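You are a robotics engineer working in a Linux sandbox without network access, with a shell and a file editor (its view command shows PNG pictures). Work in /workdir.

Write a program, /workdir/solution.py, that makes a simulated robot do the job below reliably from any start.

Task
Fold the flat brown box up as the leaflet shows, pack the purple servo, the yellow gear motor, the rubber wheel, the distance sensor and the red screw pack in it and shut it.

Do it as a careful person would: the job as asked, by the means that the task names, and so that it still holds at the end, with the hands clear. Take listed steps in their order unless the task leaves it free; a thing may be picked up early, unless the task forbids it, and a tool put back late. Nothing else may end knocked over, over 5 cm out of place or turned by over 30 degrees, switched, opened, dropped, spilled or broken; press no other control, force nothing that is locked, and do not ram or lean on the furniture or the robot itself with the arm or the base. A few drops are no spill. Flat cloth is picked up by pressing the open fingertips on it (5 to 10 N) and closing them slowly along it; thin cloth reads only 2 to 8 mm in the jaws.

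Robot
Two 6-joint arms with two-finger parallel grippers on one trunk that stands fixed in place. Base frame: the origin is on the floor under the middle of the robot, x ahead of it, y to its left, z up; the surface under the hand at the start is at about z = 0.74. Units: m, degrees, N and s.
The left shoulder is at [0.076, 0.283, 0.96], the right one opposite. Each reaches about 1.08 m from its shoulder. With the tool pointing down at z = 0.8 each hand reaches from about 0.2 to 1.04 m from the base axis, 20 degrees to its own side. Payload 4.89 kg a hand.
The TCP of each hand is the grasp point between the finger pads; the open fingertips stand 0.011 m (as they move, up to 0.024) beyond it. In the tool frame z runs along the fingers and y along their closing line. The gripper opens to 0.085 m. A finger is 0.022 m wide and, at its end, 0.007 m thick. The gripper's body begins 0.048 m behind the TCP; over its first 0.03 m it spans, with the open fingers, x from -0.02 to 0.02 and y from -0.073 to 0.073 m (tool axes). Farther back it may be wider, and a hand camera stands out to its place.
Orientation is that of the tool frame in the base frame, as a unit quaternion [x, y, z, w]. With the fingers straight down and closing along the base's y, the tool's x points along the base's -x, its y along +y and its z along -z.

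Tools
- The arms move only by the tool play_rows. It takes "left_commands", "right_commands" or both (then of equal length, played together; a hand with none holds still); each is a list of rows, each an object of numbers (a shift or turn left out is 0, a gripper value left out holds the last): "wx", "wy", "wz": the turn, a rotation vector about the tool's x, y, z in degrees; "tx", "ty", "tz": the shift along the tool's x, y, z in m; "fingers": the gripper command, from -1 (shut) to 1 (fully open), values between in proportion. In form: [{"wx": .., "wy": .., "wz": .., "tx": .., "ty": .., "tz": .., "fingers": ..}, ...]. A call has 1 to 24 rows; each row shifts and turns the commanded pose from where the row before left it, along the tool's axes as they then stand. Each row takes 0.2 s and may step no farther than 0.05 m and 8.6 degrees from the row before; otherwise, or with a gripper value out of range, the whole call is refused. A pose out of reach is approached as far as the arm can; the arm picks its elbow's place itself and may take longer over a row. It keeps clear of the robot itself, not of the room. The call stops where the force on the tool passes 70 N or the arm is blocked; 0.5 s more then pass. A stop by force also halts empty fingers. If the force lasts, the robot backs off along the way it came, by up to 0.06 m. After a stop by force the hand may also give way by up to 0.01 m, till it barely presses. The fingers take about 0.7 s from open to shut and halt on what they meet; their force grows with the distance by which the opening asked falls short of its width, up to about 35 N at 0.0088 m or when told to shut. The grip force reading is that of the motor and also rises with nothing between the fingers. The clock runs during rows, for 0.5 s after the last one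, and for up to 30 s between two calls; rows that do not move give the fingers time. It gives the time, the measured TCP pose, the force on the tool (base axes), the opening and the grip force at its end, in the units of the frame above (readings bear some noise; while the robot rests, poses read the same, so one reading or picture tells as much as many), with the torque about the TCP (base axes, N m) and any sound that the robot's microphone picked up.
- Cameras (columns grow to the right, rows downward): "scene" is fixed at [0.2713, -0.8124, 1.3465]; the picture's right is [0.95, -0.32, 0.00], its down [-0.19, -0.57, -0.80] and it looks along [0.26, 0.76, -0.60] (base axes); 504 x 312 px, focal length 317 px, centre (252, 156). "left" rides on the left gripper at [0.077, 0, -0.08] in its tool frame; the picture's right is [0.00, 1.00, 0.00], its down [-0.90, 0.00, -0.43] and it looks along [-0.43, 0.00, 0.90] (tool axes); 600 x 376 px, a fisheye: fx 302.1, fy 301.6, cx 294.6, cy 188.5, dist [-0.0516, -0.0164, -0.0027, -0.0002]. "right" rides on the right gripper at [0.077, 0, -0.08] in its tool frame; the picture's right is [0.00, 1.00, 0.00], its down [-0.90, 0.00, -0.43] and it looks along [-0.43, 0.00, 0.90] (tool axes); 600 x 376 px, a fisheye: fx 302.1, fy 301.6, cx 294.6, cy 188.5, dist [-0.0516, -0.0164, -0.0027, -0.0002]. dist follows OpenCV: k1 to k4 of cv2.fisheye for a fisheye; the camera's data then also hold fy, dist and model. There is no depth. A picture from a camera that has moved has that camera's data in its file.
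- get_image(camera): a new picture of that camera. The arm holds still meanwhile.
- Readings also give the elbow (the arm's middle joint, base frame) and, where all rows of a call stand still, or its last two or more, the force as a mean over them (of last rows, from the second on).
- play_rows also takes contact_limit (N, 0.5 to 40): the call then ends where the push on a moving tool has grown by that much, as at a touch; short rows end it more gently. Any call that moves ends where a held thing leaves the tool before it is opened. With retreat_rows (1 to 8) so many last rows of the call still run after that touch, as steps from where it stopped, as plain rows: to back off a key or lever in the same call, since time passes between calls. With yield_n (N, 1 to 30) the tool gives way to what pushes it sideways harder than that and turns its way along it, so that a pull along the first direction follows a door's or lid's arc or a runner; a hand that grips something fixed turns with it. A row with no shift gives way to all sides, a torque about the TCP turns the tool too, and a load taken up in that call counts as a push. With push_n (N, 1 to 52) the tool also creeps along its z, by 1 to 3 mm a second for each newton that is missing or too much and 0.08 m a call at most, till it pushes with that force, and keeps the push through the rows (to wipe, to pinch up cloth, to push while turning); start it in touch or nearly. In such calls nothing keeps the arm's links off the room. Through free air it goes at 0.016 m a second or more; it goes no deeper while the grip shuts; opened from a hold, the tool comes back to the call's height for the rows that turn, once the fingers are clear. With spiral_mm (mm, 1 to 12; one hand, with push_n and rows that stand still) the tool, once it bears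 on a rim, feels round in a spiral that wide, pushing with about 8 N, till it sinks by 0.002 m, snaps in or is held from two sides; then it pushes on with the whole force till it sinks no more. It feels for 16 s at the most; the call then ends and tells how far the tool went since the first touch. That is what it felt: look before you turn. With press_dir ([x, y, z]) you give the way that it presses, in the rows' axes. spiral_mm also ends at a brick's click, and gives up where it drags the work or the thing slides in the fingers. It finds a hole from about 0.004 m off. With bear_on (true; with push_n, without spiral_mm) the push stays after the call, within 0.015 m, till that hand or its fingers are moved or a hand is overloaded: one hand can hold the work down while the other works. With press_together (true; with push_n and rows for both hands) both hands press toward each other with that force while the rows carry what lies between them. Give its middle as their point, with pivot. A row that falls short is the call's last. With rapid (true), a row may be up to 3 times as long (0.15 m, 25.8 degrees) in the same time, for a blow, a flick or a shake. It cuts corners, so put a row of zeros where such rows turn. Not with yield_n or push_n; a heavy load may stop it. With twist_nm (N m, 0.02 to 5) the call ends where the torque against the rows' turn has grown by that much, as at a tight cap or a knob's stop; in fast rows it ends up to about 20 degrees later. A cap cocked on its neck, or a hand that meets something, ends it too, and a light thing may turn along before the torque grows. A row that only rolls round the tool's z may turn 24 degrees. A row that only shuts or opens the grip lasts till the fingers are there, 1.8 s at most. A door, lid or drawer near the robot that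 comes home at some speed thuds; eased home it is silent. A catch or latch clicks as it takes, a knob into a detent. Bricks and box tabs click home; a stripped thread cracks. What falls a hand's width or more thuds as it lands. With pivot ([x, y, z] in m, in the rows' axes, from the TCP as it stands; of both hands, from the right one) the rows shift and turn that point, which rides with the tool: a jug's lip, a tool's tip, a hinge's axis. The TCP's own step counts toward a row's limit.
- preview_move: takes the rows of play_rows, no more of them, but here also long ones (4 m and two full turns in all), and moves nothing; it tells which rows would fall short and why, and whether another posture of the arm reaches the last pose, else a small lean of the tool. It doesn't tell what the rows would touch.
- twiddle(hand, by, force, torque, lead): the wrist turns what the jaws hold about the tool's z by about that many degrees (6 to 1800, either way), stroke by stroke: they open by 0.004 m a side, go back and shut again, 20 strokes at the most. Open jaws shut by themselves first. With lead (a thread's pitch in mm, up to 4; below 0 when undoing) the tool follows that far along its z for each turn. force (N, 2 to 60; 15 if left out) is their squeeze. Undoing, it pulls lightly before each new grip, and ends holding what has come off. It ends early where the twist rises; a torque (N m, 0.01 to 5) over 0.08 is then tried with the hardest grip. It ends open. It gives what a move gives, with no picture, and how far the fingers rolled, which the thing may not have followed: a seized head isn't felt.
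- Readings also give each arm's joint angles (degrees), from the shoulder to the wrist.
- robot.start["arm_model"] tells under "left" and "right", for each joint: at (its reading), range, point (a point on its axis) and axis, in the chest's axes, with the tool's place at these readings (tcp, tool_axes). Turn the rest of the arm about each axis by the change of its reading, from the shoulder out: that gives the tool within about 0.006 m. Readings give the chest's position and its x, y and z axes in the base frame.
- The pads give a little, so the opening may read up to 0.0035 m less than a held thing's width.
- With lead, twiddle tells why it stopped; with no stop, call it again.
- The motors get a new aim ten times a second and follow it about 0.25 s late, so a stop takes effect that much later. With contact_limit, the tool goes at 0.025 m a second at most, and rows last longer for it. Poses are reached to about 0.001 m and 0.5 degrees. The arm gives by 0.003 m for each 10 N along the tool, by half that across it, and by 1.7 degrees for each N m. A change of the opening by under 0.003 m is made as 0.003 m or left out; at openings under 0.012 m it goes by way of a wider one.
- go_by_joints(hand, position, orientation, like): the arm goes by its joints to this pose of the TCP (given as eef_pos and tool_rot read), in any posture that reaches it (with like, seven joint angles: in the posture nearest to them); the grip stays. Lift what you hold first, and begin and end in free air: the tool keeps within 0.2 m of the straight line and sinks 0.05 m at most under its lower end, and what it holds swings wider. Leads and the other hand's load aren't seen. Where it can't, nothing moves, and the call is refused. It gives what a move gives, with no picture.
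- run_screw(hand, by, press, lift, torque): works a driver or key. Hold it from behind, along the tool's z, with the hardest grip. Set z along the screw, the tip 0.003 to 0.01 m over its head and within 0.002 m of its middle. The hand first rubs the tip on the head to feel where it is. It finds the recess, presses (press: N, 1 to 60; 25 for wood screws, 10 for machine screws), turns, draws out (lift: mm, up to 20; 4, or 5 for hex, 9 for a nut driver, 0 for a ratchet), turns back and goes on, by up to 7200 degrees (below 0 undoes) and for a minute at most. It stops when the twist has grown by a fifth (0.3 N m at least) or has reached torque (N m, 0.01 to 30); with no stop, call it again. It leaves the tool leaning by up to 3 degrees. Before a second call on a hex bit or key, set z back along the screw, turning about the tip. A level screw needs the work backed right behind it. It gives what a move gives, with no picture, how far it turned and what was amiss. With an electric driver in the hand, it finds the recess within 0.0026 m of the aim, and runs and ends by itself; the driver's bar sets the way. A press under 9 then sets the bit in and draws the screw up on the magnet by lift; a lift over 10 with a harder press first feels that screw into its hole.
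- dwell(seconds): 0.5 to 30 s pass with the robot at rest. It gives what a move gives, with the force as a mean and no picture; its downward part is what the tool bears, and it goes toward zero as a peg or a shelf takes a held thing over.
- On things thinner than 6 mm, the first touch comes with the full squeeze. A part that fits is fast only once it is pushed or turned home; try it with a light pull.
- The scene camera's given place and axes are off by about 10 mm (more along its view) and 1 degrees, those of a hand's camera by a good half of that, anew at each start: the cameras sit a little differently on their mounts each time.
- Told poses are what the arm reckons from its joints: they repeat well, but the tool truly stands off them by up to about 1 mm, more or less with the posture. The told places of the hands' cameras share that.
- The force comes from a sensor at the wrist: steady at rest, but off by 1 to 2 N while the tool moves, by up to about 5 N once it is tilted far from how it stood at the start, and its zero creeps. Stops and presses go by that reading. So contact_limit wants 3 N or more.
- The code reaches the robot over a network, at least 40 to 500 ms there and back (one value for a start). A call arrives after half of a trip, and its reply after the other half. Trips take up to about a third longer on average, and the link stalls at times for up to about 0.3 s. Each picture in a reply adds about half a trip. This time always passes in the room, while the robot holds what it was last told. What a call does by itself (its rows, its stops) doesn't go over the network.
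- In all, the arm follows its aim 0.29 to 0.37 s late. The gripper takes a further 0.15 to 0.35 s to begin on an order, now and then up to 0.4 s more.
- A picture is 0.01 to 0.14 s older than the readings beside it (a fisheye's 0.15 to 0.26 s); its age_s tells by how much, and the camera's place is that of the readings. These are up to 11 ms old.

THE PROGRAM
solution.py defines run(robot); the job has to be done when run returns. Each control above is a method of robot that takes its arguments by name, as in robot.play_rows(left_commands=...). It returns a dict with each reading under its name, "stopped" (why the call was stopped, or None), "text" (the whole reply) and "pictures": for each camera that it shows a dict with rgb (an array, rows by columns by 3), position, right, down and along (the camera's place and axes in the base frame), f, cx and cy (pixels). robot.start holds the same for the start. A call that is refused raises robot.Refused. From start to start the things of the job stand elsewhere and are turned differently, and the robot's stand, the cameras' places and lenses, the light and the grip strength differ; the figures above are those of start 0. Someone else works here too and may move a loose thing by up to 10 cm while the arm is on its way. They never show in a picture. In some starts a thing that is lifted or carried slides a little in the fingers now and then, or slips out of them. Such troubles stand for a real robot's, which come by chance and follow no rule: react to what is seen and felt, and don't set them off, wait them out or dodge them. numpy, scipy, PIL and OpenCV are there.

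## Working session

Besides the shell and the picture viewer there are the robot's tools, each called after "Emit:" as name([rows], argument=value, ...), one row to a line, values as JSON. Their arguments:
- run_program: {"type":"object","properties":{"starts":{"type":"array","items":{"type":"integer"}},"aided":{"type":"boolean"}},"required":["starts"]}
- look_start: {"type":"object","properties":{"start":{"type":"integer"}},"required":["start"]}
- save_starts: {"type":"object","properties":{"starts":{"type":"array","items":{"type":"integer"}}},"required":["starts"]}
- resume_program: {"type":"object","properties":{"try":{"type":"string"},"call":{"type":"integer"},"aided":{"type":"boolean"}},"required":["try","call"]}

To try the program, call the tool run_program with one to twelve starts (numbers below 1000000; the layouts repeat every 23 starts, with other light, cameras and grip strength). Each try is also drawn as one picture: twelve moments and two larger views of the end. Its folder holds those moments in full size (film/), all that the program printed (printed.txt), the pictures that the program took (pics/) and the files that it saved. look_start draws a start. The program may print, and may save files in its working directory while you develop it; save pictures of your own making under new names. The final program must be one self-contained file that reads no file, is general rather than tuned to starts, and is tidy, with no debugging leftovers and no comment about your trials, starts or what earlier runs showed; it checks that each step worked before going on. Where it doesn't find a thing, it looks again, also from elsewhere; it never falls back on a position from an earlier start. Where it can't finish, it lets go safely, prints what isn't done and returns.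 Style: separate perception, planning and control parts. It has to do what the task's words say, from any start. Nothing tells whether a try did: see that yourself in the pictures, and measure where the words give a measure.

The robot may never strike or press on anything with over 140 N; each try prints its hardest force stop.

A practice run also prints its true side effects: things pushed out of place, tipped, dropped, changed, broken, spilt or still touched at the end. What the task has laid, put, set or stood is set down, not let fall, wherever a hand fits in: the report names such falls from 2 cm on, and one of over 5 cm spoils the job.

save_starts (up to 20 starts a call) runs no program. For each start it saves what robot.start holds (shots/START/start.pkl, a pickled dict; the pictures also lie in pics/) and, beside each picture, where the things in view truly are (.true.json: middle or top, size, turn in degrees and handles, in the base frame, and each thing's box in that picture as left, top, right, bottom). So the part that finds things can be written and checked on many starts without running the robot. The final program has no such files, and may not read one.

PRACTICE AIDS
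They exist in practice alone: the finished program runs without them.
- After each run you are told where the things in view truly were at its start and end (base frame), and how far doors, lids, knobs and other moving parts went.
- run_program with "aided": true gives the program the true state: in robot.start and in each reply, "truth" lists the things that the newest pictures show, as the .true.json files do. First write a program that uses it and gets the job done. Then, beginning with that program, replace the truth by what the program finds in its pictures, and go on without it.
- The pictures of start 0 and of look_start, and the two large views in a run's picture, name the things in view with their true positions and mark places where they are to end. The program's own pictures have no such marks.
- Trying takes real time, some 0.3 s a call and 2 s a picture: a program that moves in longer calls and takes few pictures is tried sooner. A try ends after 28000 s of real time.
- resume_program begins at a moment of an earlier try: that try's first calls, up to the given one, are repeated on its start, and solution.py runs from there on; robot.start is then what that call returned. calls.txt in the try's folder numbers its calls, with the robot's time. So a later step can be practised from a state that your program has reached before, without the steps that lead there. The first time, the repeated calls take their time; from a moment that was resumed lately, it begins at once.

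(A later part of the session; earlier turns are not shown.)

```bash
cd /workdir/dev; cat src/s7_job.py
```

```text
# ------------------------------------------------------------------- the job

TRIES = 4
HOLD_FORCE = 45
LOCKED_WALL = 12.0  # most that the front wall measures across once its tabs are home


class Job:
    """The steps of the job, each tried again until it is seen to have worked."""

    def __init__(self, robot):
        chest = np.array(robot.start["chest position"]) * 1000
        arms = {hand: Arm(robot.start["arm_model"][hand], chest, side) for hand, side in zip(HANDS, (1, -1))}
        self.scene = Scene()
        self.hands = Hands(robot)
        self.eyes = Eyes(robot, arms, self.hands, self.scene)
        self.planner = Planner(arms, self.scene)

    # Moves that all steps share

    def go(self, targets, step=40.0):
        poses = {hand: self.hands.aim[hand] for hand in HANDS}
        gaps = {hand: self.hands.gap(hand) for hand in HANDS}
        for hand, way in self.planner.arrange(poses, gaps, targets):
            self.hands.travel(hand, way, step)

    def legs(self, stroke):
        return [[self.scene.box.frame.pose(pose) for pose in leg] for leg in stroke.legs]

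    def ready(self, strokes):
        """Brings each hand over its stroke, the others aside; tells whether the box is still where it was."""
        self.go({**PARK, **{hand: raised(self.legs(stroke)[0][0], TABLE + HOVER) for hand, stroke in strokes.items()}})
        for hand, stroke in strokes.items():
            if abs(self.hands.gap(hand) - stroke.gap) > 2:
                self.hands.set_gap(hand, stroke.gap)
        return self.eyes.watch_box() < 12

    def let_go(self):
        """Frees both hands from whatever they are doing, the working one before the one that holds."""
        for hand in sorted(HANDS, key=lambda hand: self.hands.force(hand)[2]):
            if self.hands.trail[hand] and 3 < self.hands.gap(hand) < 70:
                self.hands.set_gap(hand, self.hands.gap(hand) + 15)
            self.hands.back_out(hand)

    def persist(self, step):
        """Runs a step until it reports success, looking afresh after any trouble."""
        reason = "it did not hold"
        for attempt in range(TRIES):
            try:
                if step(attempt):
                    return
            except Trouble as trouble:
                reason = str(trouble)
                self.let_go()
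                self.look_round()
        raise Trouble(reason)

    # Finding things

    def look_from(self, poses):
        """Takes pictures from those of the poses that a hand can get to."""
        views = []
        for targets in poses:
            try:
                self.go({**PARK, **targets})
            except Trouble:
                continue
            views += self.eyes.views(targets)
        return views

    def overview(self):
        views = self.eyes.views(["scene"])
        for poses in overviews():
            views += self.look_from(poses)
            if self.eyes.find_all(views):
                break
        if self.scene.box is None:
            raise Trouble("the flat box is not to be seen")
        return views

    def survey(self):
        """Finds the things and calibrates the cameras on the blank, which must keep its place meanwhile."""
        for hand in HANDS:
            self.hands.travel(hand, [raised(self.hands.aim[hand], TABLE + 330)])
            self.hands.set_gap(hand, 0)
        for _ in range(TRIES):
            views = self.overview() + self.look_from(self.planner.close_views())
            self.go(PARK)
            last = self.eyes.views(CAMERAS)
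            if self.eyes.find_box(last) < 15:
                self.eyes.calibrate(views + last, self.scene.box)
                self.eyes.find_parts(views + last)
                self.scene.mark_table()
                return
        raise Trouble("the box does not stay in place")

    def look_round(self, names=PARTS):
        """Looks for the box and the parts anew, from high up and then from elsewhere."""
        views = self.eyes.views(["scene"])
        for poses in overviews():
            views += self.look_from(poses)
            self.eyes.find_box(views)
            if self.eyes.find_parts(views) >= set(names):
                break

    # Folding

    def plan(self, task, shunned=None):
        """Brings the hands to a task, after dragging the box elsewhere if it is cramped where it is."""
        for _ in range(TRIES):
            cost, hand, stroke, aid = self.planner.pair(task, self.scene.box, shunned)
            drag = None if shunned else self.planner.relocation(task, cost)
            if drag:
                self.drag(*drag)
            elif hand is None:
                raise Trouble("the arms have no room for it")
            elif self.ready({hand: stroke, other(hand): aid}):
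                return hand, stroke, aid
        raise Trouble("the box does not stay in place")

    def drag(self, hand, stroke, shift):
        if self.ready({hand: stroke}):
            (entry,), way = self.legs(stroke)
            self.hands.descend(hand, entry)
            if self.hands.set_gap(hand, 0) < 1:
                raise Trouble("the wall is not in the jaws")
            self.hands.trace(hand, way, limit=15)
            self.scene.box = Box(self.scene.box.frame.moved(*shift), self.scene.box.angles)
            self.hands.set_gap(hand, stroke.gap)
            self.hands.rise(hand)
            self.eyes.watch_box()

    def fold(self, make_task, work):
        """One hand holds the card down while the other works. Retries fold farther, and then swap the hands."""
        workers = []

        def step(attempt):
            task = make_task(5 * attempt)
            hand, stroke, aid = self.plan(task, workers[0] if len(workers) == 2 else None)
            workers.append(hand)
            self.hands.descend(other(hand), self.legs(aid)[0][0])
            self.hands.bear_down(other(hand), HOLD_FORCE)
            self.eyes.expect({name: usual for name, (_, usual) in task.outcome.items()})
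            self.hands.descend(hand, self.legs(stroke)[0][0])
            work(hand, self.legs(stroke), task)
            self.hands.rise(hand)
            self.hands.rise(other(hand))
            return self.check(task, 3 * attempt)

        self.persist(step)

    def check(self, task, slack):
        self.eyes.watch_box()
        return all(self.scene.box.angles[name] >= least - slack for name, (least, _) in task.outcome.items())

    def push(self, hand, legs, _task):
        for leg in legs[1:]:
            self.hands.trace(hand, leg, 10.0, None)

    def crease(self, hand, legs, task):
        """An edge that slips off the fingertip stays a little raised, so the next pass gets under it."""
        entry, arc = legs[:2]
        bearing = 3.5
        for _ in range(TRIES):
            self.hands.trace(hand, entry, limit=8)
            free = self.hands.force(hand)
            self.hands.skim(hand, bearing)
            if not self.hands.shift(hand, (arc[0].p - self.hands.aim[hand].p) * (X + Y), 2.0, 40):
                bearing = -2.0
            elif not self.hands.lever(hand, arc, free):
                return self.push(hand, legs[1:], task)
            self.hands.travel(hand, [raised(entry[-1], arc[-1].p[2])], 20.0)
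        raise Trouble("the edge slips off the fingertip")

    def lock(self, hand, legs, _task):
        for pose, (_, _, gap, _) in zip(legs[1], STRADDLE[1:]):
            self.hands.squeeze_along(hand, pose, gap)
        if self.hands.set_gap(hand, 0) > LOCKED_WALL:
            # The tabs drag on the floor; pulling outward adds to the force of the inner jaw.
            self.hands.shift(hand, 12 * self.scene.box.frame.R @ Y, 2.0, 30)
            self.hands.follow(hand, legs[1][-1:], 3.0, 30)
        across = self.hands.gap(hand)
        self.hands.set_gap(hand, 30)
        if not 6 < across < LOCKED_WALL:
            raise Trouble("the inner wall did not go home")

    def fold_sides(self):
        def side(name):
            return lambda more: crease_task(name, 53.5, 42, 172 + more, (76, 82), (0, 25, -25, 55, -55))

        for name in sorted(("far side", "near side"), key=lambda n: self.planner.pair(side(n)(0), self.scene.box)[0]):
            self.fold(side(name), self.crease)

    def fold_ears(self, end, over, outcome):
        for name in (f"far {end} ear", f"near {end} ear"):
            self.fold(lambda more: ear_task(name, self.scene.box, over + more, outcome), self.push)

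    def turn_ears_in(self):
        self.fold_ears("front", 145, (55, 75))
        self.fold_ears("back", 110, (30, 52))

    def fold_front(self):
        self.fold(lambda _: curl_task(25 if self.scene.box.angles["front wall"] > 20 else 0), self.crease)
        self.fold(lambda more: crease_task("front wall", 55, 41, 92 + more, (35, 48), clear=42), self.crease)
        self.fold(lambda _: lock_task(), self.lock)
        self.scene.box = self.scene.box.folded(dict.fromkeys(LOCKED, 90.0))

    def fold_back(self):
        """The back ears must stand square, or they block the back wall; the side walls can bear that only now."""
        self.fold_ears("back", 172, (82, 88))
        for name in ("far wing", "near wing"):
            self.fold(lambda more: crease_task(name, 43.5, 33, 176 + more, (84, 91), (0, 16, -16, 32, -32)), self.crease)
        self.fold(lambda more: crease_task("flap", 45.3, 34, 102 + more, (40, 51)), self.crease)
        self.fold(lambda _: lid_task(), self.push)
        self.fold(lambda _: back_wall_task(), self.push)

    # Packing

    def pick(self, name):
        """Takes a part; tells the hand, the grasp and where in the box the part is to go."""
        for _ in range(TRIES):
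            if name not in self.scene.parts:
                raise Trouble(f"the {name} is not to be seen")
            frame = self.scene.parts[name]
            _, hand, grasp, slot = self.planner.transfer(name, self.scene.box)
            if hand is None:
                raise Trouble(f"no hand has room to take the {name}")
            self.go({**PARK, hand: raised(frame.pose(grasp.legs[0][0]), TABLE + HOVER)})
            self.hands.set_gap(hand, grasp.gap)
            if self.eyes.watch_part(name, hand) and frame.apart(self.scene.parts[name], 30) < 15:
                self.hands.descend(hand, self.scene.parts[name].pose(grasp.legs[0][0]))
                self.hands.set_gap(hand, 0)
                if not self.hands.holds(hand):
                    raise Trouble(f"the {name} is not in the jaws")
                del self.scene.parts[name]
                return hand, grasp, slot
        raise Trouble(f"the {name} does not stay in place")

    def lower(self, hand, target):
        """Brings a part down till it bears, and lets go of it unless it stands on something else."""
        self.hands.travel(hand, [raised(target, TABLE + CARRY)])
        if self.hands.follow(hand, [raised(target, target.p[2] + 5)], 4.0, 6):
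            self.hands.shift(hand, -6.5 * Z, 1.2, 5)
        if self.hands.pose(hand).p[2] > target.p[2] + 13:
            self.hands.rise(hand, CARRY)
            raise Trouble("something is in the way")
        self.hands.set_gap(hand, self.hands.gap(hand) + 9)
        self.hands.rise(hand)

    def carry(self, hand, target):
        self.go({hand: raised(target, TABLE + CARRY)}, 25.0)
        if not self.hands.holds(hand):
            raise Trouble("the part slipped out of the jaws")

    def place(self, name, hand, grasp, slot):
        """Sets a part into the box; if that cannot be done, it goes back to where it was taken."""
        def target():
            return self.scene.box.frame.moved(*slot).pose(grasp.legs[0][0])

        source = self.hands.aim[hand]
        try:
            self.hands.rise(hand, CARRY)
            for _ in range(TRIES):
                self.carry(hand, target())
                if self.eyes.watch_box() < 12:
                    break
            self.lower(hand, target())
        except Trouble:
            if self.hands.holds(hand):
                self.carry(hand, source)
                self.lower(hand, source)
            raise
        if not self.eyes.watch_part(name, hand):
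            raise Trouble(f"the {name} is not seen in the box")

    def pack(self, name):
        def step(_):
            if not self.scene.is_packed(name):
                self.place(name, *self.pick(name))
            return self.scene.is_packed(name)

        self.persist(step)

    # Shutting

    def shut(self):
        def step(_):
            task = shut_task()
            hand, stroke, aid = self.plan(task)
            for mover, legs in ((other(hand), self.legs(aid)), (hand, self.legs(stroke))):
                self.hands.descend(mover, legs[0][0])
                self.hands.trace(mover, legs[1], limit=25)
            self.hands.trace(other(hand), self.legs(aid)[2])
            self.scene.box = self.scene.box.folded({"back wall": 90.0, "lid": 59.0})
            self.eyes.watch_box()
            self.eyes.expect({"back wall": 90, "lid": 90})
            self.hands.trace(hand, self.legs(stroke)[1][-1:])
            for tuck, lower in zip(self.legs(aid)[3:], self.legs(stroke)[2:]):
                self.hands.trace(other(hand), tuck, 5.0, 25)
                self.hands.trace(hand, lower, 3.0, 25)
            self.hands.shift(hand, 15 * Z, 4.0)
            for mover in HANDS:
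                self.hands.rise(mover, 2 * HOVER)
            self.scene.box = self.scene.box.folded({"flap": 90.0})
            return self.check(task, 0)

        self.persist(step)

    def run(self):
        steps = [("find the things", self.survey), ("fold the sides", self.fold_sides),
                 ("turn the ears in", self.turn_ears_in), ("lock the front wall", self.fold_front),
                 ("fold the wings, the flap and the back wall", self.fold_back),
                 *((f"pack the {name}", functools.partial(self.pack, name)) for name in PARTS),
                 ("shut the lid", self.shut)]
        for done, (_, step) in enumerate(steps):
            try:
                step()
            except Trouble as trouble:
                print(f"Not done, as {trouble}: " + "; ".join(label for label, _ in steps[done:]))
                break
        else:
            print("The box is folded, packed and shut.")
        try:
            self.let_go()
            self.go(PARK)
        except Trouble as trouble:
            print(f"The hands are not parked, as {trouble}.")


def run(robot):
    Job(robot).run()
```

```bash
cd /workdir/dev; cat src/s3_perception.py
```

```text
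# ------------------------------------------------------ perception: pictures

CAMERAS = ("scene", *HANDS)
# A rig holds how each camera truly sits (shift and turn, in its told axes), and the inverse covariance of that.
Rig = namedtuple("Rig", "mounts certainty")
TOLD_RIG = Rig(np.zeros((3, 6)), np.diag(np.array([7, 7, 14, 0.7, 0.7, 0.7] + 2 * [4, 4, 8, 0.4, 0.4, 0.4])**-2))
FIELD = 59.0        # how far off its axis a lens still sees
POSE_ERROR = 0.7    # how far an arm may stand off its told pose


def between(value, low, high):
    return (value > low) & (value < high)


def dot(a, b):
    return np.sum(a * b, -1)


def sample(image, pixels, interpolation=cv2.INTER_LINEAR):
    """An image's values at an array of pixel positions; zero outside it."""
    flat = np.float32(pixels).reshape(-1, 2)
    grid = np.resize(flat, (len(flat) // 1000 + 1, 1000, 2))
    values = cv2.remap(image, grid, None, interpolation).reshape(-1, *image.shape[2:])
    return values[:len(flat)].reshape(*pixels.shape[:-1], *image.shape[2:])


def faces(name):
    """A panel's outline on either face of the card."""
    return np.stack([rim(name) - CARD / 2 * Z, rim(name) + CARD / 2 * Z])


class View:
    """One picture with its camera; spheres stand for the robot's body, which hides things in it."""

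    def __init__(self, picture, camera, rig, centres, radii):
        self.lens, self.camera = picture, CAMERAS.index(camera)
        self.focal = np.array([picture["f"], picture.get("fy", picture["f"])])
        self.middle = np.array([picture["cx"], picture["cy"]])
        self.mount(rig.mounts)
        self.clear = self.past(centres, radii)
        rgb = np.float32(picture["rgb"])
        seen = rgb[self.clear] if self.clear.mean() > 0.1 else rgb.reshape(-1, 3)
        white = np.median(seen[seen[:, 2] >= np.percentile(seen[:, 2], 88)], axis=0)
        self.rgb = rgb / np.maximum(white, 40)

    def mount(self, mounts, error=0.0):
        told = np.column_stack([self.lens[axis] for axis in ("right", "down", "along")])
        shift, twist = mounts[self.camera].reshape(2, 3)
        self.eye = np.array(self.lens["position"]) * 1000 + told @ shift + error
        self.axes = told @ cv2.Rodrigues(np.radians(twist))[0]

    def spread(self, angle):
        """How far from the picture's middle, in focal lengths, a ray at an angle to the axis lands."""
        angle = np.minimum(angle, 1.4)
        return angle * np.polyval([*self.lens["dist"][::-1], 1], angle**2) if "dist" in self.lens else np.tan(angle)

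    def project(self, points):
        local = (points - self.eye) @ self.axes
        radius = np.maximum(np.hypot(local[..., :1], local[..., 1:2]), 1e-6)
        return self.middle + self.focal * local[..., :2] * self.spread(np.arctan2(radius, local[..., 2:])) / radius

    def rays(self, pixels):
        offset, angles = (pixels - self.middle) / self.focal, np.linspace(0, 1.3, 400)
        angle = np.interp(length(offset), self.spread(angles), angles)[..., None]
        return np.concatenate([unit(offset) * np.sin(angle), np.cos(angle)], -1) @ self.axes.T

    def grain(self, points):
        """The size of a pixel at each point."""
        return length(points - self.eye) / self.focal[0]

    def past(self, centres, radii):
        """Which pixels look past all spheres."""
        height, width = self.lens["rgb"].shape[:2]
        pixels = np.stack(np.meshgrid(np.arange(1.5, width, 4), np.arange(1.5, height, 4)), -1)
        rays, toward = self.rays(pixels), centres - self.eye
        hidden = (rays @ toward.T > np.sqrt(np.maximum(length(toward)**2 - radii**2, 0))).any(-1)
        hidden |= rays @ self.axes[:, 2] < cos(FIELD)
        return cv2.resize(np.uint8(hidden), (width, height), interpolation=cv2.INTER_NEAREST) == 0

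    def evidence(self):
        """1 where the picture shows brown card, -1 where it shows something pale, 0 where it cannot tell."""
        red, green, blue = cv2.split(cv2.GaussianBlur(self.rgb, (0, 0), 0.8))
        warmth, hue = (red - blue) / (red + blue + 0.02), (green - blue) / np.maximum(red - blue, 0.01)
        card = between(warmth, 0.15, 0.6) & between(hue, 0.4, 0.8) & (red > 0.12)
        pale = between(warmth, -0.12, 0.1) & (green > 0.3)
        return (np.float32(card) - pale) * self.clear

    def ridges(self):
        """How plainly an edge runs through each pixel on card, as a vector at twice the angle of its normal."""
        down, right = np.gradient(cv2.GaussianBlur(np.log(self.rgb[..., 1] + 0.08), (0, 0), 0.7))
        tensor = cv2.GaussianBlur(cv2.merge([right**2 - down**2, 2 * right * down, right**2 + down**2]), (0, 0), 1.3)
        on_card = cv2.dilate(np.uint8(self.evidence > 0), np.ones((5, 5))) * self.clear
        return tensor[..., :2] * (on_card / (tensor[..., 2] + 0.05**2))[..., None]

    def drawing(self, box, names=PANELS):
        """Where the named panels would cover the picture, and where their edges would run."""
        canvas = np.zeros(self.clear.shape, np.uint8)
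        polygons = [np.int32(16 * face) for name in names for face in self.project(box.points(name, faces(name)))]
        for polygon in polygons:
            cv2.fillPoly(canvas, [polygon], 1, shift=4)
        return canvas, cv2.polylines(0 * canvas, polygons, True, 1, 4, shift=4)

    def silhouette(self, box):
        """The model's points on the box's silhouette, their panels, and their outward normals in the picture."""
        uncovered, found = 1 - self.drawing(box)[0], []
        for name, side in itertools.product(PANELS, (1, -1)):
            points = box.points(name, faces(name))
            pixels = self.project(points)
            normal = unit((self.project(box.points(name, faces(name)[0] + tangents(name))) - pixels[0])[:, ::-1] * (side, -side))
            outer = np.argmax(dot(pixels, normal), 0), np.arange(len(normal))
            free = sample(uncovered, pixels[outer] + 3 * normal, cv2.INTER_NEAREST) > 0
            found.append((points[outer][free], np.full(free.sum(), name), normal[free]))
        return [np.concatenate(column) for column in zip(*found)]

    def edges(self, box, reach):
        """Those silhouette points that have card meeting the table within reach, with how many pixels off."""
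        points, panels, normals = self.silhouette(box)
        steps = np.arange(-32, 32.1, 0.5)
        lines = self.project(points)[:, None] + steps[:, None] * normals[:, None]
        kinds = sample(self.evidence, lines)
        drop = -gaussian_filter1d(sample(self.rgb[..., 0] - self.rgb[..., 2], lines), 1.6, order=1)
        peaks = ((np.abs(steps) < np.minimum(1.5 + reach / self.grain(points), 29)[:, None])
                 & (np.roll(kinds, 5, 1) > 0.5) & (np.roll(kinds, -6, 1) < -0.5)
                 & (drop >= np.roll(drop, 1, 1)) & (drop > np.roll(drop, -1, 1)))
        rows = np.flatnonzero(peaks.any(1))
        best = np.argmax(np.where(peaks, drop, -1), 1)[rows]
        low, top, high = (drop[rows, best + k] for k in (-1, 0, 1))
        return points[rows], panels[rows], normals[rows], steps[best] + 0.25 * (high - low) / (2 * top - low - high)


# ------------------------------------------------------- perception: the box

# The creases that are searched together, parents first.
CREASES = [("far side",), ("near side",), ("front wall", "wall top"), ("inner wall",), ("back wall", "lid"), ("flap",),
           *((name,) for name in PANELS if name.endswith(("ear", "wing")))]
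Fit = namedtuple("Fit", "box rig matched")
WIDE_FIT = (30, 20, 12, 8, 5, 4, 3, 3)


def best_frame(views, points, signs, frame, stages):
    """Searches round a frame, in ever finer stages (reach, step, swing, its step), for points to lie on card."""
    for reach, step, swing, swing_step in stages:
        offsets = np.arange(-reach, reach + 0.1, step)
        shifts = np.array(list(itertools.product(offsets, offsets, [0])))
        found = []
        for angle in np.arange(-swing, swing + 0.1, swing_step):
            placed = frame.point(points @ turn(Z, angle).T + shifts[:, None])
            score = sum(sample(view.evidence, view.project(placed)) @ signs for view in views)
            score -= 1e-3 * (length(shifts) + 3 * abs(angle))
            found.append((score.max(), frame.moved(*shifts[np.argmax(score), :2], angle)))
        score, frame = max(found, key=lambda candidate: candidate[0])
    return score, frame


def search_box(box, views, stages, spacing=30):
    points = box.frame.local(np.concatenate([box.points(name, spots(name, spacing)) for name in PANELS]))
    return Box(best_frame(views, points, np.ones(len(points)), box.frame, stages)[1], box.angles)


def agreement(box, views):
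    return sum(np.sum(view.evidence * view.drawing(box)[0]) for view in views)


def fit_box(start, views, rig, reaches, leeway):
    """Fits the box's frame and the rig to the edges seen; creases and the arms' poses may give a little."""
    creases = [name for name, angle in start.angles.items() if abs(angle) > 3]
    spread = np.array([leeway, leeway, leeway / 3] + [3.0] * len(creases) + [POSE_ERROR] * 3 * len(views))
    prior = block_diag(rig.certainty, np.diag(spread**-2))
    x, box = np.zeros(len(prior)), start
    mounts, shift, folds, errors = np.split(x, [18, 21, 21 + len(creases)])
    for view in views:
        view.mount(rig.mounts)
    for reach in reaches:
        certainty, pull, matched = prior.copy(), -prior @ x, 0
        for k, view in enumerate(views):
            points, panels, normals, miss = view.edges(box, reach)
            slope = np.stack([dot(view.project(points + axis) - view.project(points), normals) for axis in (X, Y, Z)], -1)

            def torque(pivot):
                return np.radians(np.cross(points - pivot, slope))

            effect = np.zeros((len(points), len(x)))
            effect[:, 6 * view.camera:][:, :6] = -np.hstack([slope @ view.axes, torque(view.eye) @ view.axes])
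            effect[:, 18:21] = np.column_stack([slope @ start.frame.R[:, :2], torque(box.frame.origin) @ Z])
            for j, name in enumerate(creases):
                hinge, axis = box.hinge(name)
                effect[:, 21 + j] = torque(hinge) @ axis * np.isin(panels, family(name))
            effect[:, 21 + len(creases) + 3 * k:][:, :3] = -slope
            noise = np.hypot(0.6, 0.6 / view.grain(points))
            weight = 1 / (noise**2 + (miss / max(reach / 4, 1))**2)
            certainty += effect.T * weight @ effect
            pull += effect.T * weight @ miss
            matched += np.sum(np.abs(miss) < noise)
        x += np.linalg.solve(certainty, pull)
        box = Box(start.frame.moved(*shift), {**start.angles, **{n: start.angles[n] + by for n, by in zip(creases, folds)}})
        for view, error in zip(views, errors.reshape(-1, 3)):
            view.mount(rig.mounts + mounts.reshape(3, 6), error)
    learnt = Rig(rig.mounts + mounts.reshape(3, 6), np.linalg.inv(np.linalg.inv(certainty)[:18, :18]))
    return Fit(Box(box.frame, start.angles), learnt, matched)


def search_blank(views):
    """The flat blank anywhere on the table; it covers much the same ground either way round, so both are fitted."""
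    stages = [(480, 40, 180, 15), (40, 10, 15, 5), (9, 3, 4, 1)]
    frame = search_box(Box(Frame(600, -100, 0)), views, stages).frame
    fits = [fit_box(Box(start), views, TOLD_RIG, WIDE_FIT, 50) for start in (frame, frame.moved(0, -150, 180))]
    return max(fits, key=lambda fit: fit.matched)


def crease_scores(view, box, trials, moving):
    """For each trial, how well the moving panels explain card and edges that the other panels do not."""
    covered, lines = view.drawing(box, [name for name in PANELS if name not in moving])
    evidence, ridges = view.evidence * (1 - covered), view.ridges * (1 - lines)[..., None]
    score = 0
    for name in moving:
        pixels, ahead = (view.project(trials.points(name, rim(name) + by)) for by in (0, tangents(name)))
        x, y = np.moveaxis(unit(ahead - pixels), -1, 0)
        on_edge = dot(sample(ridges, pixels), np.stack([y * y - x * x, -2 * x * y], -1))
        points = trials.points(name, spots(name, 11))
        area = np.abs(dot(unit(points - view.eye), trials.placed[name].R[:, None, :, 2])) * (11 / view.grain(points))**2
        score += dot(on_edge, np.minimum(length(ahead - pixels), 1)) + dot(sample(evidence, view.project(points)), area) / 150
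    return score


def fit_creases(box, views, names, likely):
    """Tries all angles of a crease, or of two in a row; those near the likely ones have a head start."""
    ranges = [np.arange(-60 if "ear" in name else 0, 115, 3.0) for name in names]
    for _ in range(2):
        grid = np.array(list(itertools.product(*ranges)))
        score = np.max([lead / (1 + (length(grid - [angles[n] for n in names]) / 8)**2) for lead, angles in likely], 0)
        score += sum(crease_scores(view, box, box.folded(dict(zip(names, grid.T))), family(names[0])) for view in views)
        best = grid[np.argmax(score)]
        ranges = [angle + np.arange(-7 if angle else 0, 8) for angle in best]
    return box.folded(dict(zip(names, best)))


def track_box(last, views, rig, expected):
    """Fits the box where it was and where it may have been moved to; creases that were worked on are read anew."""
    guess = last.folded(expected)
    moved = search_box(guess, views, [(120, 20, 30, 10), (15, 5, 6, 2)])
    starts = [guess, moved] if agreement(moved, views) > 1.05 * agreement(guess, views) else [guess]
    fits = []
    for box in starts:
        for reaches in ((18, 12, 8, 5), (5, 3)):
            box = fit_box(box, views, rig, reaches, 20).box
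            for names in CREASES:
                if set(names) & {name for parent in expected for name in family(parent)}:
                    box = fit_creases(box, views, names, [(5, last.angles), (6, guess.angles)])
        if last.frame.apart(box.frame, 150) < 8:
            box = Box(last.frame, box.angles)
        fit = fit_box(box, views, rig, (8, 4, 3, 3), 4)
        fits.append((agreement(fit.box, views) * (1 if fits else 1.03), fit))
    return max(fits, key=lambda candidate: candidate[0])[1]


# ------------------------------------- perception: the leaflet and the parts

LEAFLET = Block(np.array([0, -29, 132.5]), turn(X, 63), np.array([210, 148.5, 2]))
# Places on the leaflet's face that lie in its brown drawings, and places between them.
DRAWN = ([(u + by, v) for u, v in ((-149, -93), (-24, -93), (128, -97), (-150, -7), (-50, -2), (-145, 75), (-45, 85),
                                   (50, 87), (148, 87)) for by in (-18, 0, 18)]
         + [(u, v) for u in (-24, 128) for v in (-75, -115)] + [(u, v) for u in (45, 142) for v in (-15, 10)])
PLAIN = ([(u, v) for u in (-150, -50, 50, 150) for v in (42, -48, -140)] + [(u, v) for u in (-98, 0, 100) for v in (0, 110)]
         + [(u, v) for u in (-90, 50, 75, 185) for v in (-70, -120)] + [(u, v) for u in (-200, 200) for v in (-60, 0, 50)]
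         + [(u, 120) for u in (-150, 50, 150)])


def slab(*ranges):
    return np.array(list(itertools.product(*ranges)), float)


def drum(x, radius, *heights):
    return np.array([x * X + radius * heading(angle) + z * Z for angle in range(0, 360, 20) for z in heights])


# Each part's hue, the spread of that, its least saturation and value, and its convex pieces from the lowest up.
OTHER, TINTED, DARK = range(3)
Look = namedtuple("Look", "hue spread saturation value pieces")
LOOKS = {
    "purple servo": Look(266, 22, 0.22, 0.1, [
        (TINTED, slab((-20, 20), (-21, 15), (0, 20))), (TINTED, slab((-27, 27), (4, 6.5), (0, 20)))]),
    "yellow gear motor": Look(49, 9, 0.4, 0.2, [
        (DARK, slab((27, 32.5), (-9, 9), (2, 17))), (OTHER, slab((14, 27), (-10, 10), (2, 17))),
        (TINTED, slab((4, 14), (-9.5, 9.5), (1, 18))), (TINTED, slab((-32.5, 4), (-11, 11), (0, 19)))]),
    "rubber wheel": Look(19, 9, 0.35, 0.36, [(DARK, drum(0, 20.5, 0, 18)), (TINTED, drum(0, 16, 18))]),
    "distance sensor": Look(226, 16, 0.24, 0.1, [
        (TINTED, slab((-23, 23), (-11, 11), (0, 2))),
        *((OTHER, drum(x, 8, 2, 18)) for x in (-13, 13)), *((DARK, drum(x, 6, 18)) for x in (-13, 13))]),
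    "red screw pack": Look(0, 13, 0.3, 0.2, [
        (TINTED, slab((-26, 26), (-17, 17), (0, 18))), (OTHER, slab((-20, 20), (-11, 11), (18,)))]),
}


def search_leaflet(views, near):
    """The leaflet's board, if its drawings are seen."""
    points = LEAFLET.centre + np.array(DRAWN + PLAIN) @ LEAFLET.R[:, :2].T
    signs = np.concatenate([np.full(len(DRAWN), 0.5 / len(DRAWN)), np.full(len(PLAIN), -0.5 / len(PLAIN))])
    score, frame = best_frame(views, points, 100 * signs, near, [(500, 20, 180, 10), (20, 5, 10, 2)])
    return [Block(frame.point(LEAFLET.centre), frame.R @ LEAFLET.R, LEAFLET.half)] if score > 60 else []


def colour_maps(view, look):
    """For each kind of piece, how much each pixel speaks for it (1) or against it (-1)."""
    hue, saturation, value = cv2.split(cv2.cvtColor(view.rgb, cv2.COLOR_RGB2HSV))
    tinted = np.minimum.reduce([3 * (1 - np.abs(wrap(hue - look.hue)) / look.spread),
                                3 * (saturation / look.saturation - 1), (value - look.value) / 0.04])
    dark = np.minimum((0.4 - value) / 0.1, (0.09 - saturation * value) / 0.03)
    return np.clip(cv2.merge([0 * value, tinted, dark]), -1, 1) * view.clear[..., None]


class Patch:
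    """A part's colour in one picture, round the place on the table that it points to."""

    def __init__(self, view, maps, place):
        self.view, self.place, self.grain = view, place, view.grain(place)
        self.corner = view.project(place) - 60 * self.grain**-1
        self.maps = cv2.warpAffine(maps, np.column_stack([np.eye(2), -self.corner]) * 1.5 * self.grain, (180, 180))
        self.tinted = np.maximum(self.maps[..., TINTED], 0).sum()
        slant = length(place - view.eye) / (view.eye - place)[2]
        self.doubt = self.grain * slant + 20 * np.mean(self.maps[45:-45, 45:-45, TINTED] == 0)

    def likeness(self, look, frame):
        """How much of the part's drawing is borne out, and how much there is of it."""
        canvas = np.zeros((180, 180), np.uint8)
        for kind, corners in look.pieces:
            pixels = (self.view.project(frame.point(corners)) - self.corner) * 1.5 * self.grain
            cv2.fillConvexPoly(canvas, cv2.convexHull(np.int32(16 * pixels)), kind, shift=4)
        return np.array([sum(self.maps[..., kind][canvas == kind].sum() for kind in (TINTED, DARK)),
                         max(np.count_nonzero(canvas), self.tinted, 1)]) / self.grain


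def patches(view, look, box):
    maps = colour_maps(view, look)
    mask = np.uint8(maps[..., TINTED] > 0.7)
    labels = cv2.connectedComponents(cv2.dilate(mask, np.ones((7, 7))))[1] * mask
    for label in np.flatnonzero(np.bincount(labels.ravel()) > 12)[1:]:
        pixels = np.argwhere(labels == label)[:, ::-1]
        ray = view.rays(pixels.mean(0))
        place = view.eye + ray * (TABLE + 10 - view.eye[2]) / min(ray[2], -0.01)
        if length(place - box.frame.origin) < 600 and 60 < len(pixels) * view.grain(place)**2 < 4000:
            yield Patch(view, maps, place)


def climb(score, frame, steps):
    """Shifts and turns a frame, by ever smaller steps, as long as its score grows."""
    best = score(frame)
    for step in steps:
        while True:
            near = [frame.moved(*(sign * step * axis * (1, 1, 3))) for axis in (X, Y, Z) for sign in (1, -1)]
            scores = [score(candidate) for candidate in near]
            if max(scores) <= best:
                break
            best, frame = max(scores), near[np.argmax(scores)]
    return best, frame


def search_part(name, views, box):
    """The part's frame, from the places where its colour is seen; None if it looks right at none of them."""
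    look = LOOKS[name]
    found = sorted((patch for view in views for patch in patches(view, look, box)), key=lambda patch: patch.doubt)
    middle = np.concatenate([corners for kind, corners in look.pieces if kind == TINTED]).mean(0)[:2]
    best = (0.25, None)
    while found:
        place = found[0].place
        group = [patch for patch in found if length(patch.place - place) < 35][:3]
        found = [patch for patch in found if length(patch.place - place) >= 35]
        height = CARD if np.abs(box.frame.local(place)[:2]).max() < 75 else 0.0

        def score(frame):
            return sum(patch.likeness(look, frame) for patch in group)[0]

        frame = max((climb(score, Frame(*place[:2], angle, height).moved(*-middle, 0), [4, 2, 1, 0.5])
                     for angle in range(0, 360, 45)), key=lambda end: end[0])[1]
        if is_round(name):
            frame = frame.moved(0, 0, -frame.angle)
        borne, drawn = sum(patch.likeness(look, frame) for patch in group)
        best = max(best, (borne / drawn, frame), key=lambda candidate: candidate[0])
    return best[1]


# ------------------------------------------- perception: keeping up the scene

BEFORE_OWN_CAMERA = np.concatenate([np.zeros(len(RADIUS) - len(HAND_SPHERES), bool), HAND_SPHERES[:, 2] < 100])


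class Eyes:
    """Takes pictures and keeps the scene up to date with them."""

    def __init__(self, robot, arms, hands, scene):
        self.robot, self.arms, self.hands, self.scene = robot, arms, hands, scene
        self.rig = TOLD_RIG
        self.expected = {}

    def views(self, cameras):
        centres = np.array([self.arms[hand].body(*self.hands.pose(hand), self.hands.gap(hand))[0] for hand in HANDS])
        views = []
        for camera in cameras:
            own = np.array([[hand == camera] for hand in HANDS])
            shown, radii = ~own | BEFORE_OWN_CAMERA, RADIUS + np.where(own, 2, 10)
            picture = self.robot.get_image(camera=camera)["pictures"][camera]
            views.append(View(picture, camera, self.rig, centres[shown], radii[shown]))
        return views

    def find_all(self, views):
        """Looks for the flat blank, the leaflet and the parts; tells whether all were found."""
        fit = search_blank(views)
        if fit.matched < 150:
            return False
        self.calibrate(views, fit.box)
        self.scene.obstacles = search_leaflet(views, fit.box.frame.moved(200, 0, 0))
        return self.find_parts(views) == set(PARTS) and bool(self.scene.obstacles)

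    def calibrate(self, views, blank):
        """Learns from the flat blank how the cameras sit."""
        self.scene.box, self.rig, _ = fit_box(blank, views, TOLD_RIG, WIDE_FIT, 50)

    def expect(self, angles):
        """Names the creases that are to be read at the next look, with their likely angles."""
        self.expected = angles

    def find_box(self, views):
        """Tells how far the box is from where it was."""
        before = self.scene.box
        self.scene.box, self.rig, _ = track_box(before, views, self.rig, self.expected)
        self.expected = {}
        for view in views:
            view.mount(self.rig.mounts)
        return before.frame.apart(self.scene.box.frame, 200)

    def watch_box(self):
        return self.find_box(self.views(CAMERAS))

    def find_parts(self, views, names=PARTS):
        """Tells which parts have a known place; those in the box keep theirs while its walls hide them."""
        for name in names:
            frame = search_part(name, views, self.scene.box)
            if frame:
                self.scene.parts[name] = frame
            elif not self.scene.is_packed(name):
                self.scene.parts.pop(name, None)
        return set(self.scene.parts)

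    def watch_part(self, name, hand):
        self.scene.parts.pop(name, None)
        return name in self.find_parts(self.views([hand]), [name])
```

```bash
cd /workdir/dev; cat mk2.sh m_all.py ed.py lg; cat trace.py; ls; ls ../ ; ls ../runs | tail -30
```

```text
# usage: mk2.sh main.py   (dev build with recorder)
cd /workdir/dev; touch src/s3_perception.py; cat src/s1*.py src/s2*.py src/s3*.py src/s4*.py src/s5*.py src/s6*.py src/s7*.py model0.py stub.py trace.py $2 $1 > ../solution.py; python3 -m py_compile ../solution.py
def run(robot): traced(robot, lambda job, R: job.run())
def sub(p, pairs):
    s=open(p).read()
    for a,b in pairs:
        assert s.count(a) >= 1, (p, a)
        s=s.replace(a,b)
    open(p,'w').write(s)
def cut(p, start, end, new):
    s=open(p).read(); i=s.index(start); j=s.index(end, i) if end else len(s)
    open(p,'w').write(s[:i]+new+s[j:])
S1,S2,S3,S4,S5,S6,S7=['/workdir/dev/src/'+n for n in ('s1_geometry.py','s2_arm.py','s3_perception.py','s4_strokes.py','s5_planner.py','s6_control.py','s7_job.py')]
#!/bin/sh
awk -v a=$2 -v b=$3 -v w=${4:-64} '{n=$1; sub("#","",n); if ((n+0>=a && n+0<=b)) print substr($0,1,w)}' /workdir/runs/$1*/log.txt
# dev: recording and logging
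import pickle, time, traceback
LOUD = False
np.set_printoptions(suppress=True, linewidth=200, precision=1)
def f0(v): return ','.join(f'{u:.0f}' for u in v)
def f1(v): return ','.join(f'{u:.1f}' for u in v)
def ab(n): return ''.join(w[0] for w in n.split())
class Recorder:
    def __init__(s, robot): s.r = robot; s.start = {'arm_model': ARM_MODEL, **robot.start}; s.Refused = robot.Refused; s.n = 0; s.log = []; s.label = ''; s.states = {}; s.T = {}; s.t = 0; s.job = None
    def play_rows(s, **kw):
        s.n += 1; r = s.r.play_rows(**kw); s.t = r['t']
        h = 'left' if 'left_commands' in kw else 'right'; b = s.job.scene.box
        F = b.frame if b else Frame(0, 0, 0); x = [l[:260] for l in r['text'].split('\n') if not l.startswith(('t:', 'left', 'right', 'chest', 'stops so', 'truth'))]
        line = f"  {s.n} {h[0]} {len(kw[h + '_commands'])}r{'P' if 'push_n' in kw else ''} {f1(F.local(tip_pose(r, h).p))} F {f0(np.array(r[h + '_force']) @ F.R)} g{r[h + '_finger_gap'] * 1000:.1f} {' '.join(x)}"
        s.lines.append(line)
        if r["stopped"] and "changed by as" not in r["stopped"] and "held thing left" not in r["stopped"]: print(line[:50], r["stopped"][18:90])
        return r
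    def get_image(s, camera):
        s.n += 1; r = s.r.get_image(camera=camera); [t.update(seen=s.n) for t in r.get('truth', [])]; s.T.update({t['name']: t for t in r.get('truth', [])})
        s.log.append(dict(n=s.n, camera=camera, label=s.label, poses={h: tuple(s.job.hands.pose(h)) for h in HANDS}, gaps={h: s.job.hands.gap(h) for h in HANDS}, reply={**r, 'pictures': {c: {k: v for k, v in p.items() if k != 'rgb'} for c, p in r['pictures'].items()}}))
        return r
    def note(s, text, loud=True):
        s.lines.append(text)
        if loud: print(text)
def wrap_method(cls, name, after):
    old = getattr(cls, name)
    def new(self, *a, **k):
        r = old(self, *a, **k); after(self, r, *a, **k); return r
    setattr(cls, name, new)
def instrument(R):
    def plan(job, r, task, shunned=None):
        R.label = ab(list(task.outcome)[-1]); h, st, aid = r; e = aid.legs[0][0]
        R.note(f" plan {R.label} {h[0]} at {f0(st.legs[0][0].p)} z{f1(st.legs[0][0].R[:, 2])} aid {f0(e.p[:2])} z{f1(e.R[:, 2])}", False)
    wrap_method(Job, 'plan', plan)
    def check(job, ok, task, slack):
        b = job.scene.box; A = truth_angles(R.T); R.states[R.n] = snapshot(job)
        R.note(f"#{R.n} {R.t:.0f}s {'' if ok else 'BAD '}" + ' '.join(f"{ab(n)}={b.angles[n]:.0f}" + (f"/{A[n]:.0f}" if n in A else '') for n in (['front wall', 'wall top', 'inner wall'] if 'wall top' in task.outcome else task.outcome)) + berr(job, R), LOUD or not ok)
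    wrap_method(Job, 'check', check)
    def survey(job, r):
        s = job.scene; R.states[R.n] = snapshot(job); t = R.T.get('box leaflet')
        R.note(f"#{R.n} {R.t:.0f}s @{f0(s.box.frame.origin[:2])},{wrap(s.box.frame.angle):.0f}{berr(job, R)} leaf " + (f0(s.obstacles[0].centre - (leaflet_block(truth_part(t)).centre if t else 0)) if s.obstacles else 'NONE') + ('' if t else ' notruth') + ' ' + ' '.join(n.split()[-1][:3] + ' ' + ('NONE' if n not in s.parts else f0(perr(n, s.parts[n], R.T[n])) if n in R.T else '') for n in PARTS))
    wrap_method(Job, 'survey', survey)
    wrap_method(Eyes, 'find_all', lambda e, ok, v: ok or R.note(f'#{R.n} not all: box {bool(e.scene.box)} leaf {len(e.scene.obstacles)} parts {len(e.scene.parts)}'))
    def find_box(e, d, v):
        F = truth_frame(R.T); bad = F and F.apart(e.scene.box.frame, 150) > 5
        R.note(f'#{R.n} box moved {d:.0f}{berr(R.job, R)}', d > 12 or bool(bad))
    wrap_method(Eyes, 'find_box', find_box)
    def watch_part(e, ok, n, h):
        E = perr(n, e.scene.parts[n], R.T[n]) if ok and n in R.T else [0]
        R.note(f'#{R.n} see {n} ' + (f1(E) if ok else 'NONE'), not ok or np.abs(E).max() > 5)
    wrap_method(Eyes, 'watch_part', watch_part)
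    wrap_method(Job, 'drag', lambda job, r, hand, st, shift: R.note(f"#{R.n} drag {hand} {shift}"))
    def place(job, r, name, hand, grasp, slot):
        F = truth_frame(R.T) or job.scene.box.frame; t = R.T.get(name); R.states[R.n] = snapshot(job)
        R.note(f"#{R.n} {R.t:.0f}s {name.split()[-1]} {hand[0]} " + (f"off {f0(F.local(np.array(t['centre']) * 1000)[:2] - slot[:2])} z{t['foot_top_z'][0] * 1000 - TABLE:.0f} yaw {wrap(t['yaw'] - F.angle - slot[2]):.0f} tilt {t['tilt']}" if t else f0(F.local(job.scene.parts[name].origin)[:2] - slot[:2])), LOUD)
    wrap_method(Job, 'place', place)
    wrap_method(Hands, 'lever', lambda H, sl, *a: sl and R.note(f'#{R.n} slip'))
    old = Trouble.__init__
    Trouble.__init__ = lambda s, *a: (old(s, *a), R.note(f"#{R.n} TROUBLE {a[0]}"))[0]
def traced(robot, main):
    R = Recorder(robot); R.lines = []; instrument(R); R.job = job = Job(R); t0 = time.time()
    try: main(job, R)
    except Exception: print(traceback.format_exc()[-900:])
    finally:
        print(f'calls {R.n} sim {R.t:.0f}s real {time.time() - t0:.0f}s cpu {time.process_time():.0f}s')
        open('log.txt', 'w').write('\n'.join(R.lines)); pickle.dump(R.log, open('rec.pkl', 'wb')); pickle.dump(R.states, open('states.pkl', 'wb'))
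def snapshot(job):
    s = job.scene; fr = lambda F: (*F.origin[:2], F.angle, F.origin[2] - TABLE)
    return dict(frame=fr(s.box.frame), angles=dict(s.box.angles), parts={n: fr(F) for n, F in s.parts.items()}, obstacles=[tuple(b) for b in s.obstacles], table=s.table, rig=tuple(job.eyes.rig))
def restore(job, d):
    s = job.scene; s.box = Box(Frame(*d['frame']), d['angles']); s.parts = {n: Frame(*f) for n, f in d['parts'].items()}; s.obstacles = [Block(*b) for b in d['obstacles']]; s.table = d['table']; job.eyes.rig = Rig(*d['rig'])
def perr(n, F, t):
    G = truth_part(t); a = wrap(F.angle - G.angle); return [*G.local(F.origin)[:2], 0 if 'wheel' in n else (a + 90) % 180 - 90 if n[0] in 'dr' else a]
def berr(job, R):
    F = truth_frame(R.T); b = job.scene.box
    return f" e{f1([*F.local(b.frame.origin)[:2], wrap(b.frame.angle - F.angle)])}" if F else ''
def show(job, R, h, tag='', keys=None, cam='scene'):
    R.get_image(camera=cam); A = truth_angles(R.T); F = job.scene.box.frame
    print(tag, f1(F.local(job.hands.pose(h).p)), 'F', f0(job.hands.force(h) @ F.R), f"g{job.hands.gap(h):.1f}/{job.hands.reading[h + '_grasp_force']:.0f}N", *[f'{ab(n)}={v:.0f}' for n, v in A.items() if not keys or ab(n) in keys.split()])
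allmock.sh
ang.py
base0.py
base1.py
body0.py
caps0.py
ctl.py
data.py
dbg1.py
e1.py
e10.py
e11.py
e12.py
e13.py
e14.py
e15.py
e16.py
e17.py
e18.py
e19.py
e2.py
e20.py
e21.py
e22.py
e23.py
e3.py
e4.py
e5.py
e6.py
e7.py
e8.py
e9.py
ed.py
exp.py
feas.py
fitc.py
it.py
kin.py
last.sh
lay.py
lg
lid0.py
lifts.py
m_all.py
m_sur.py
m_truth.py
m_x.py
mk.sh
mk2.sh
mock.py
model0.py
mont.py
off.py
p0_head.py
prior.py
prior_t.py
reh.py
src
src_v7
src_v8
st.py
state.py
stub.py
t1.py
t10.py
t11.py
t12.py
t13.py
t14.py
t2.py
t20.py
t21.py
t22.py
t23.py
t3.py
t4.py
t5.py
t6.py
t7.py
t8.py
t9.py
trace.py
vis0.py
__pycache__
dev
pics
runs
shots
solution.py
start0
056_start141
056_start142
056_start143
056_start156
057_start156
058_start156
059_start156
060_start156
061_start156
062_start144
062_start145
062_start146
062_start147
062_start148
062_start149
062_start165
062_start179
063_start148
064_start148
065_start146
066_start149
067_start146
068_start150
068_start151
068_start152
068_start153
068_start154
068_start155
068_start171
068_start202
```

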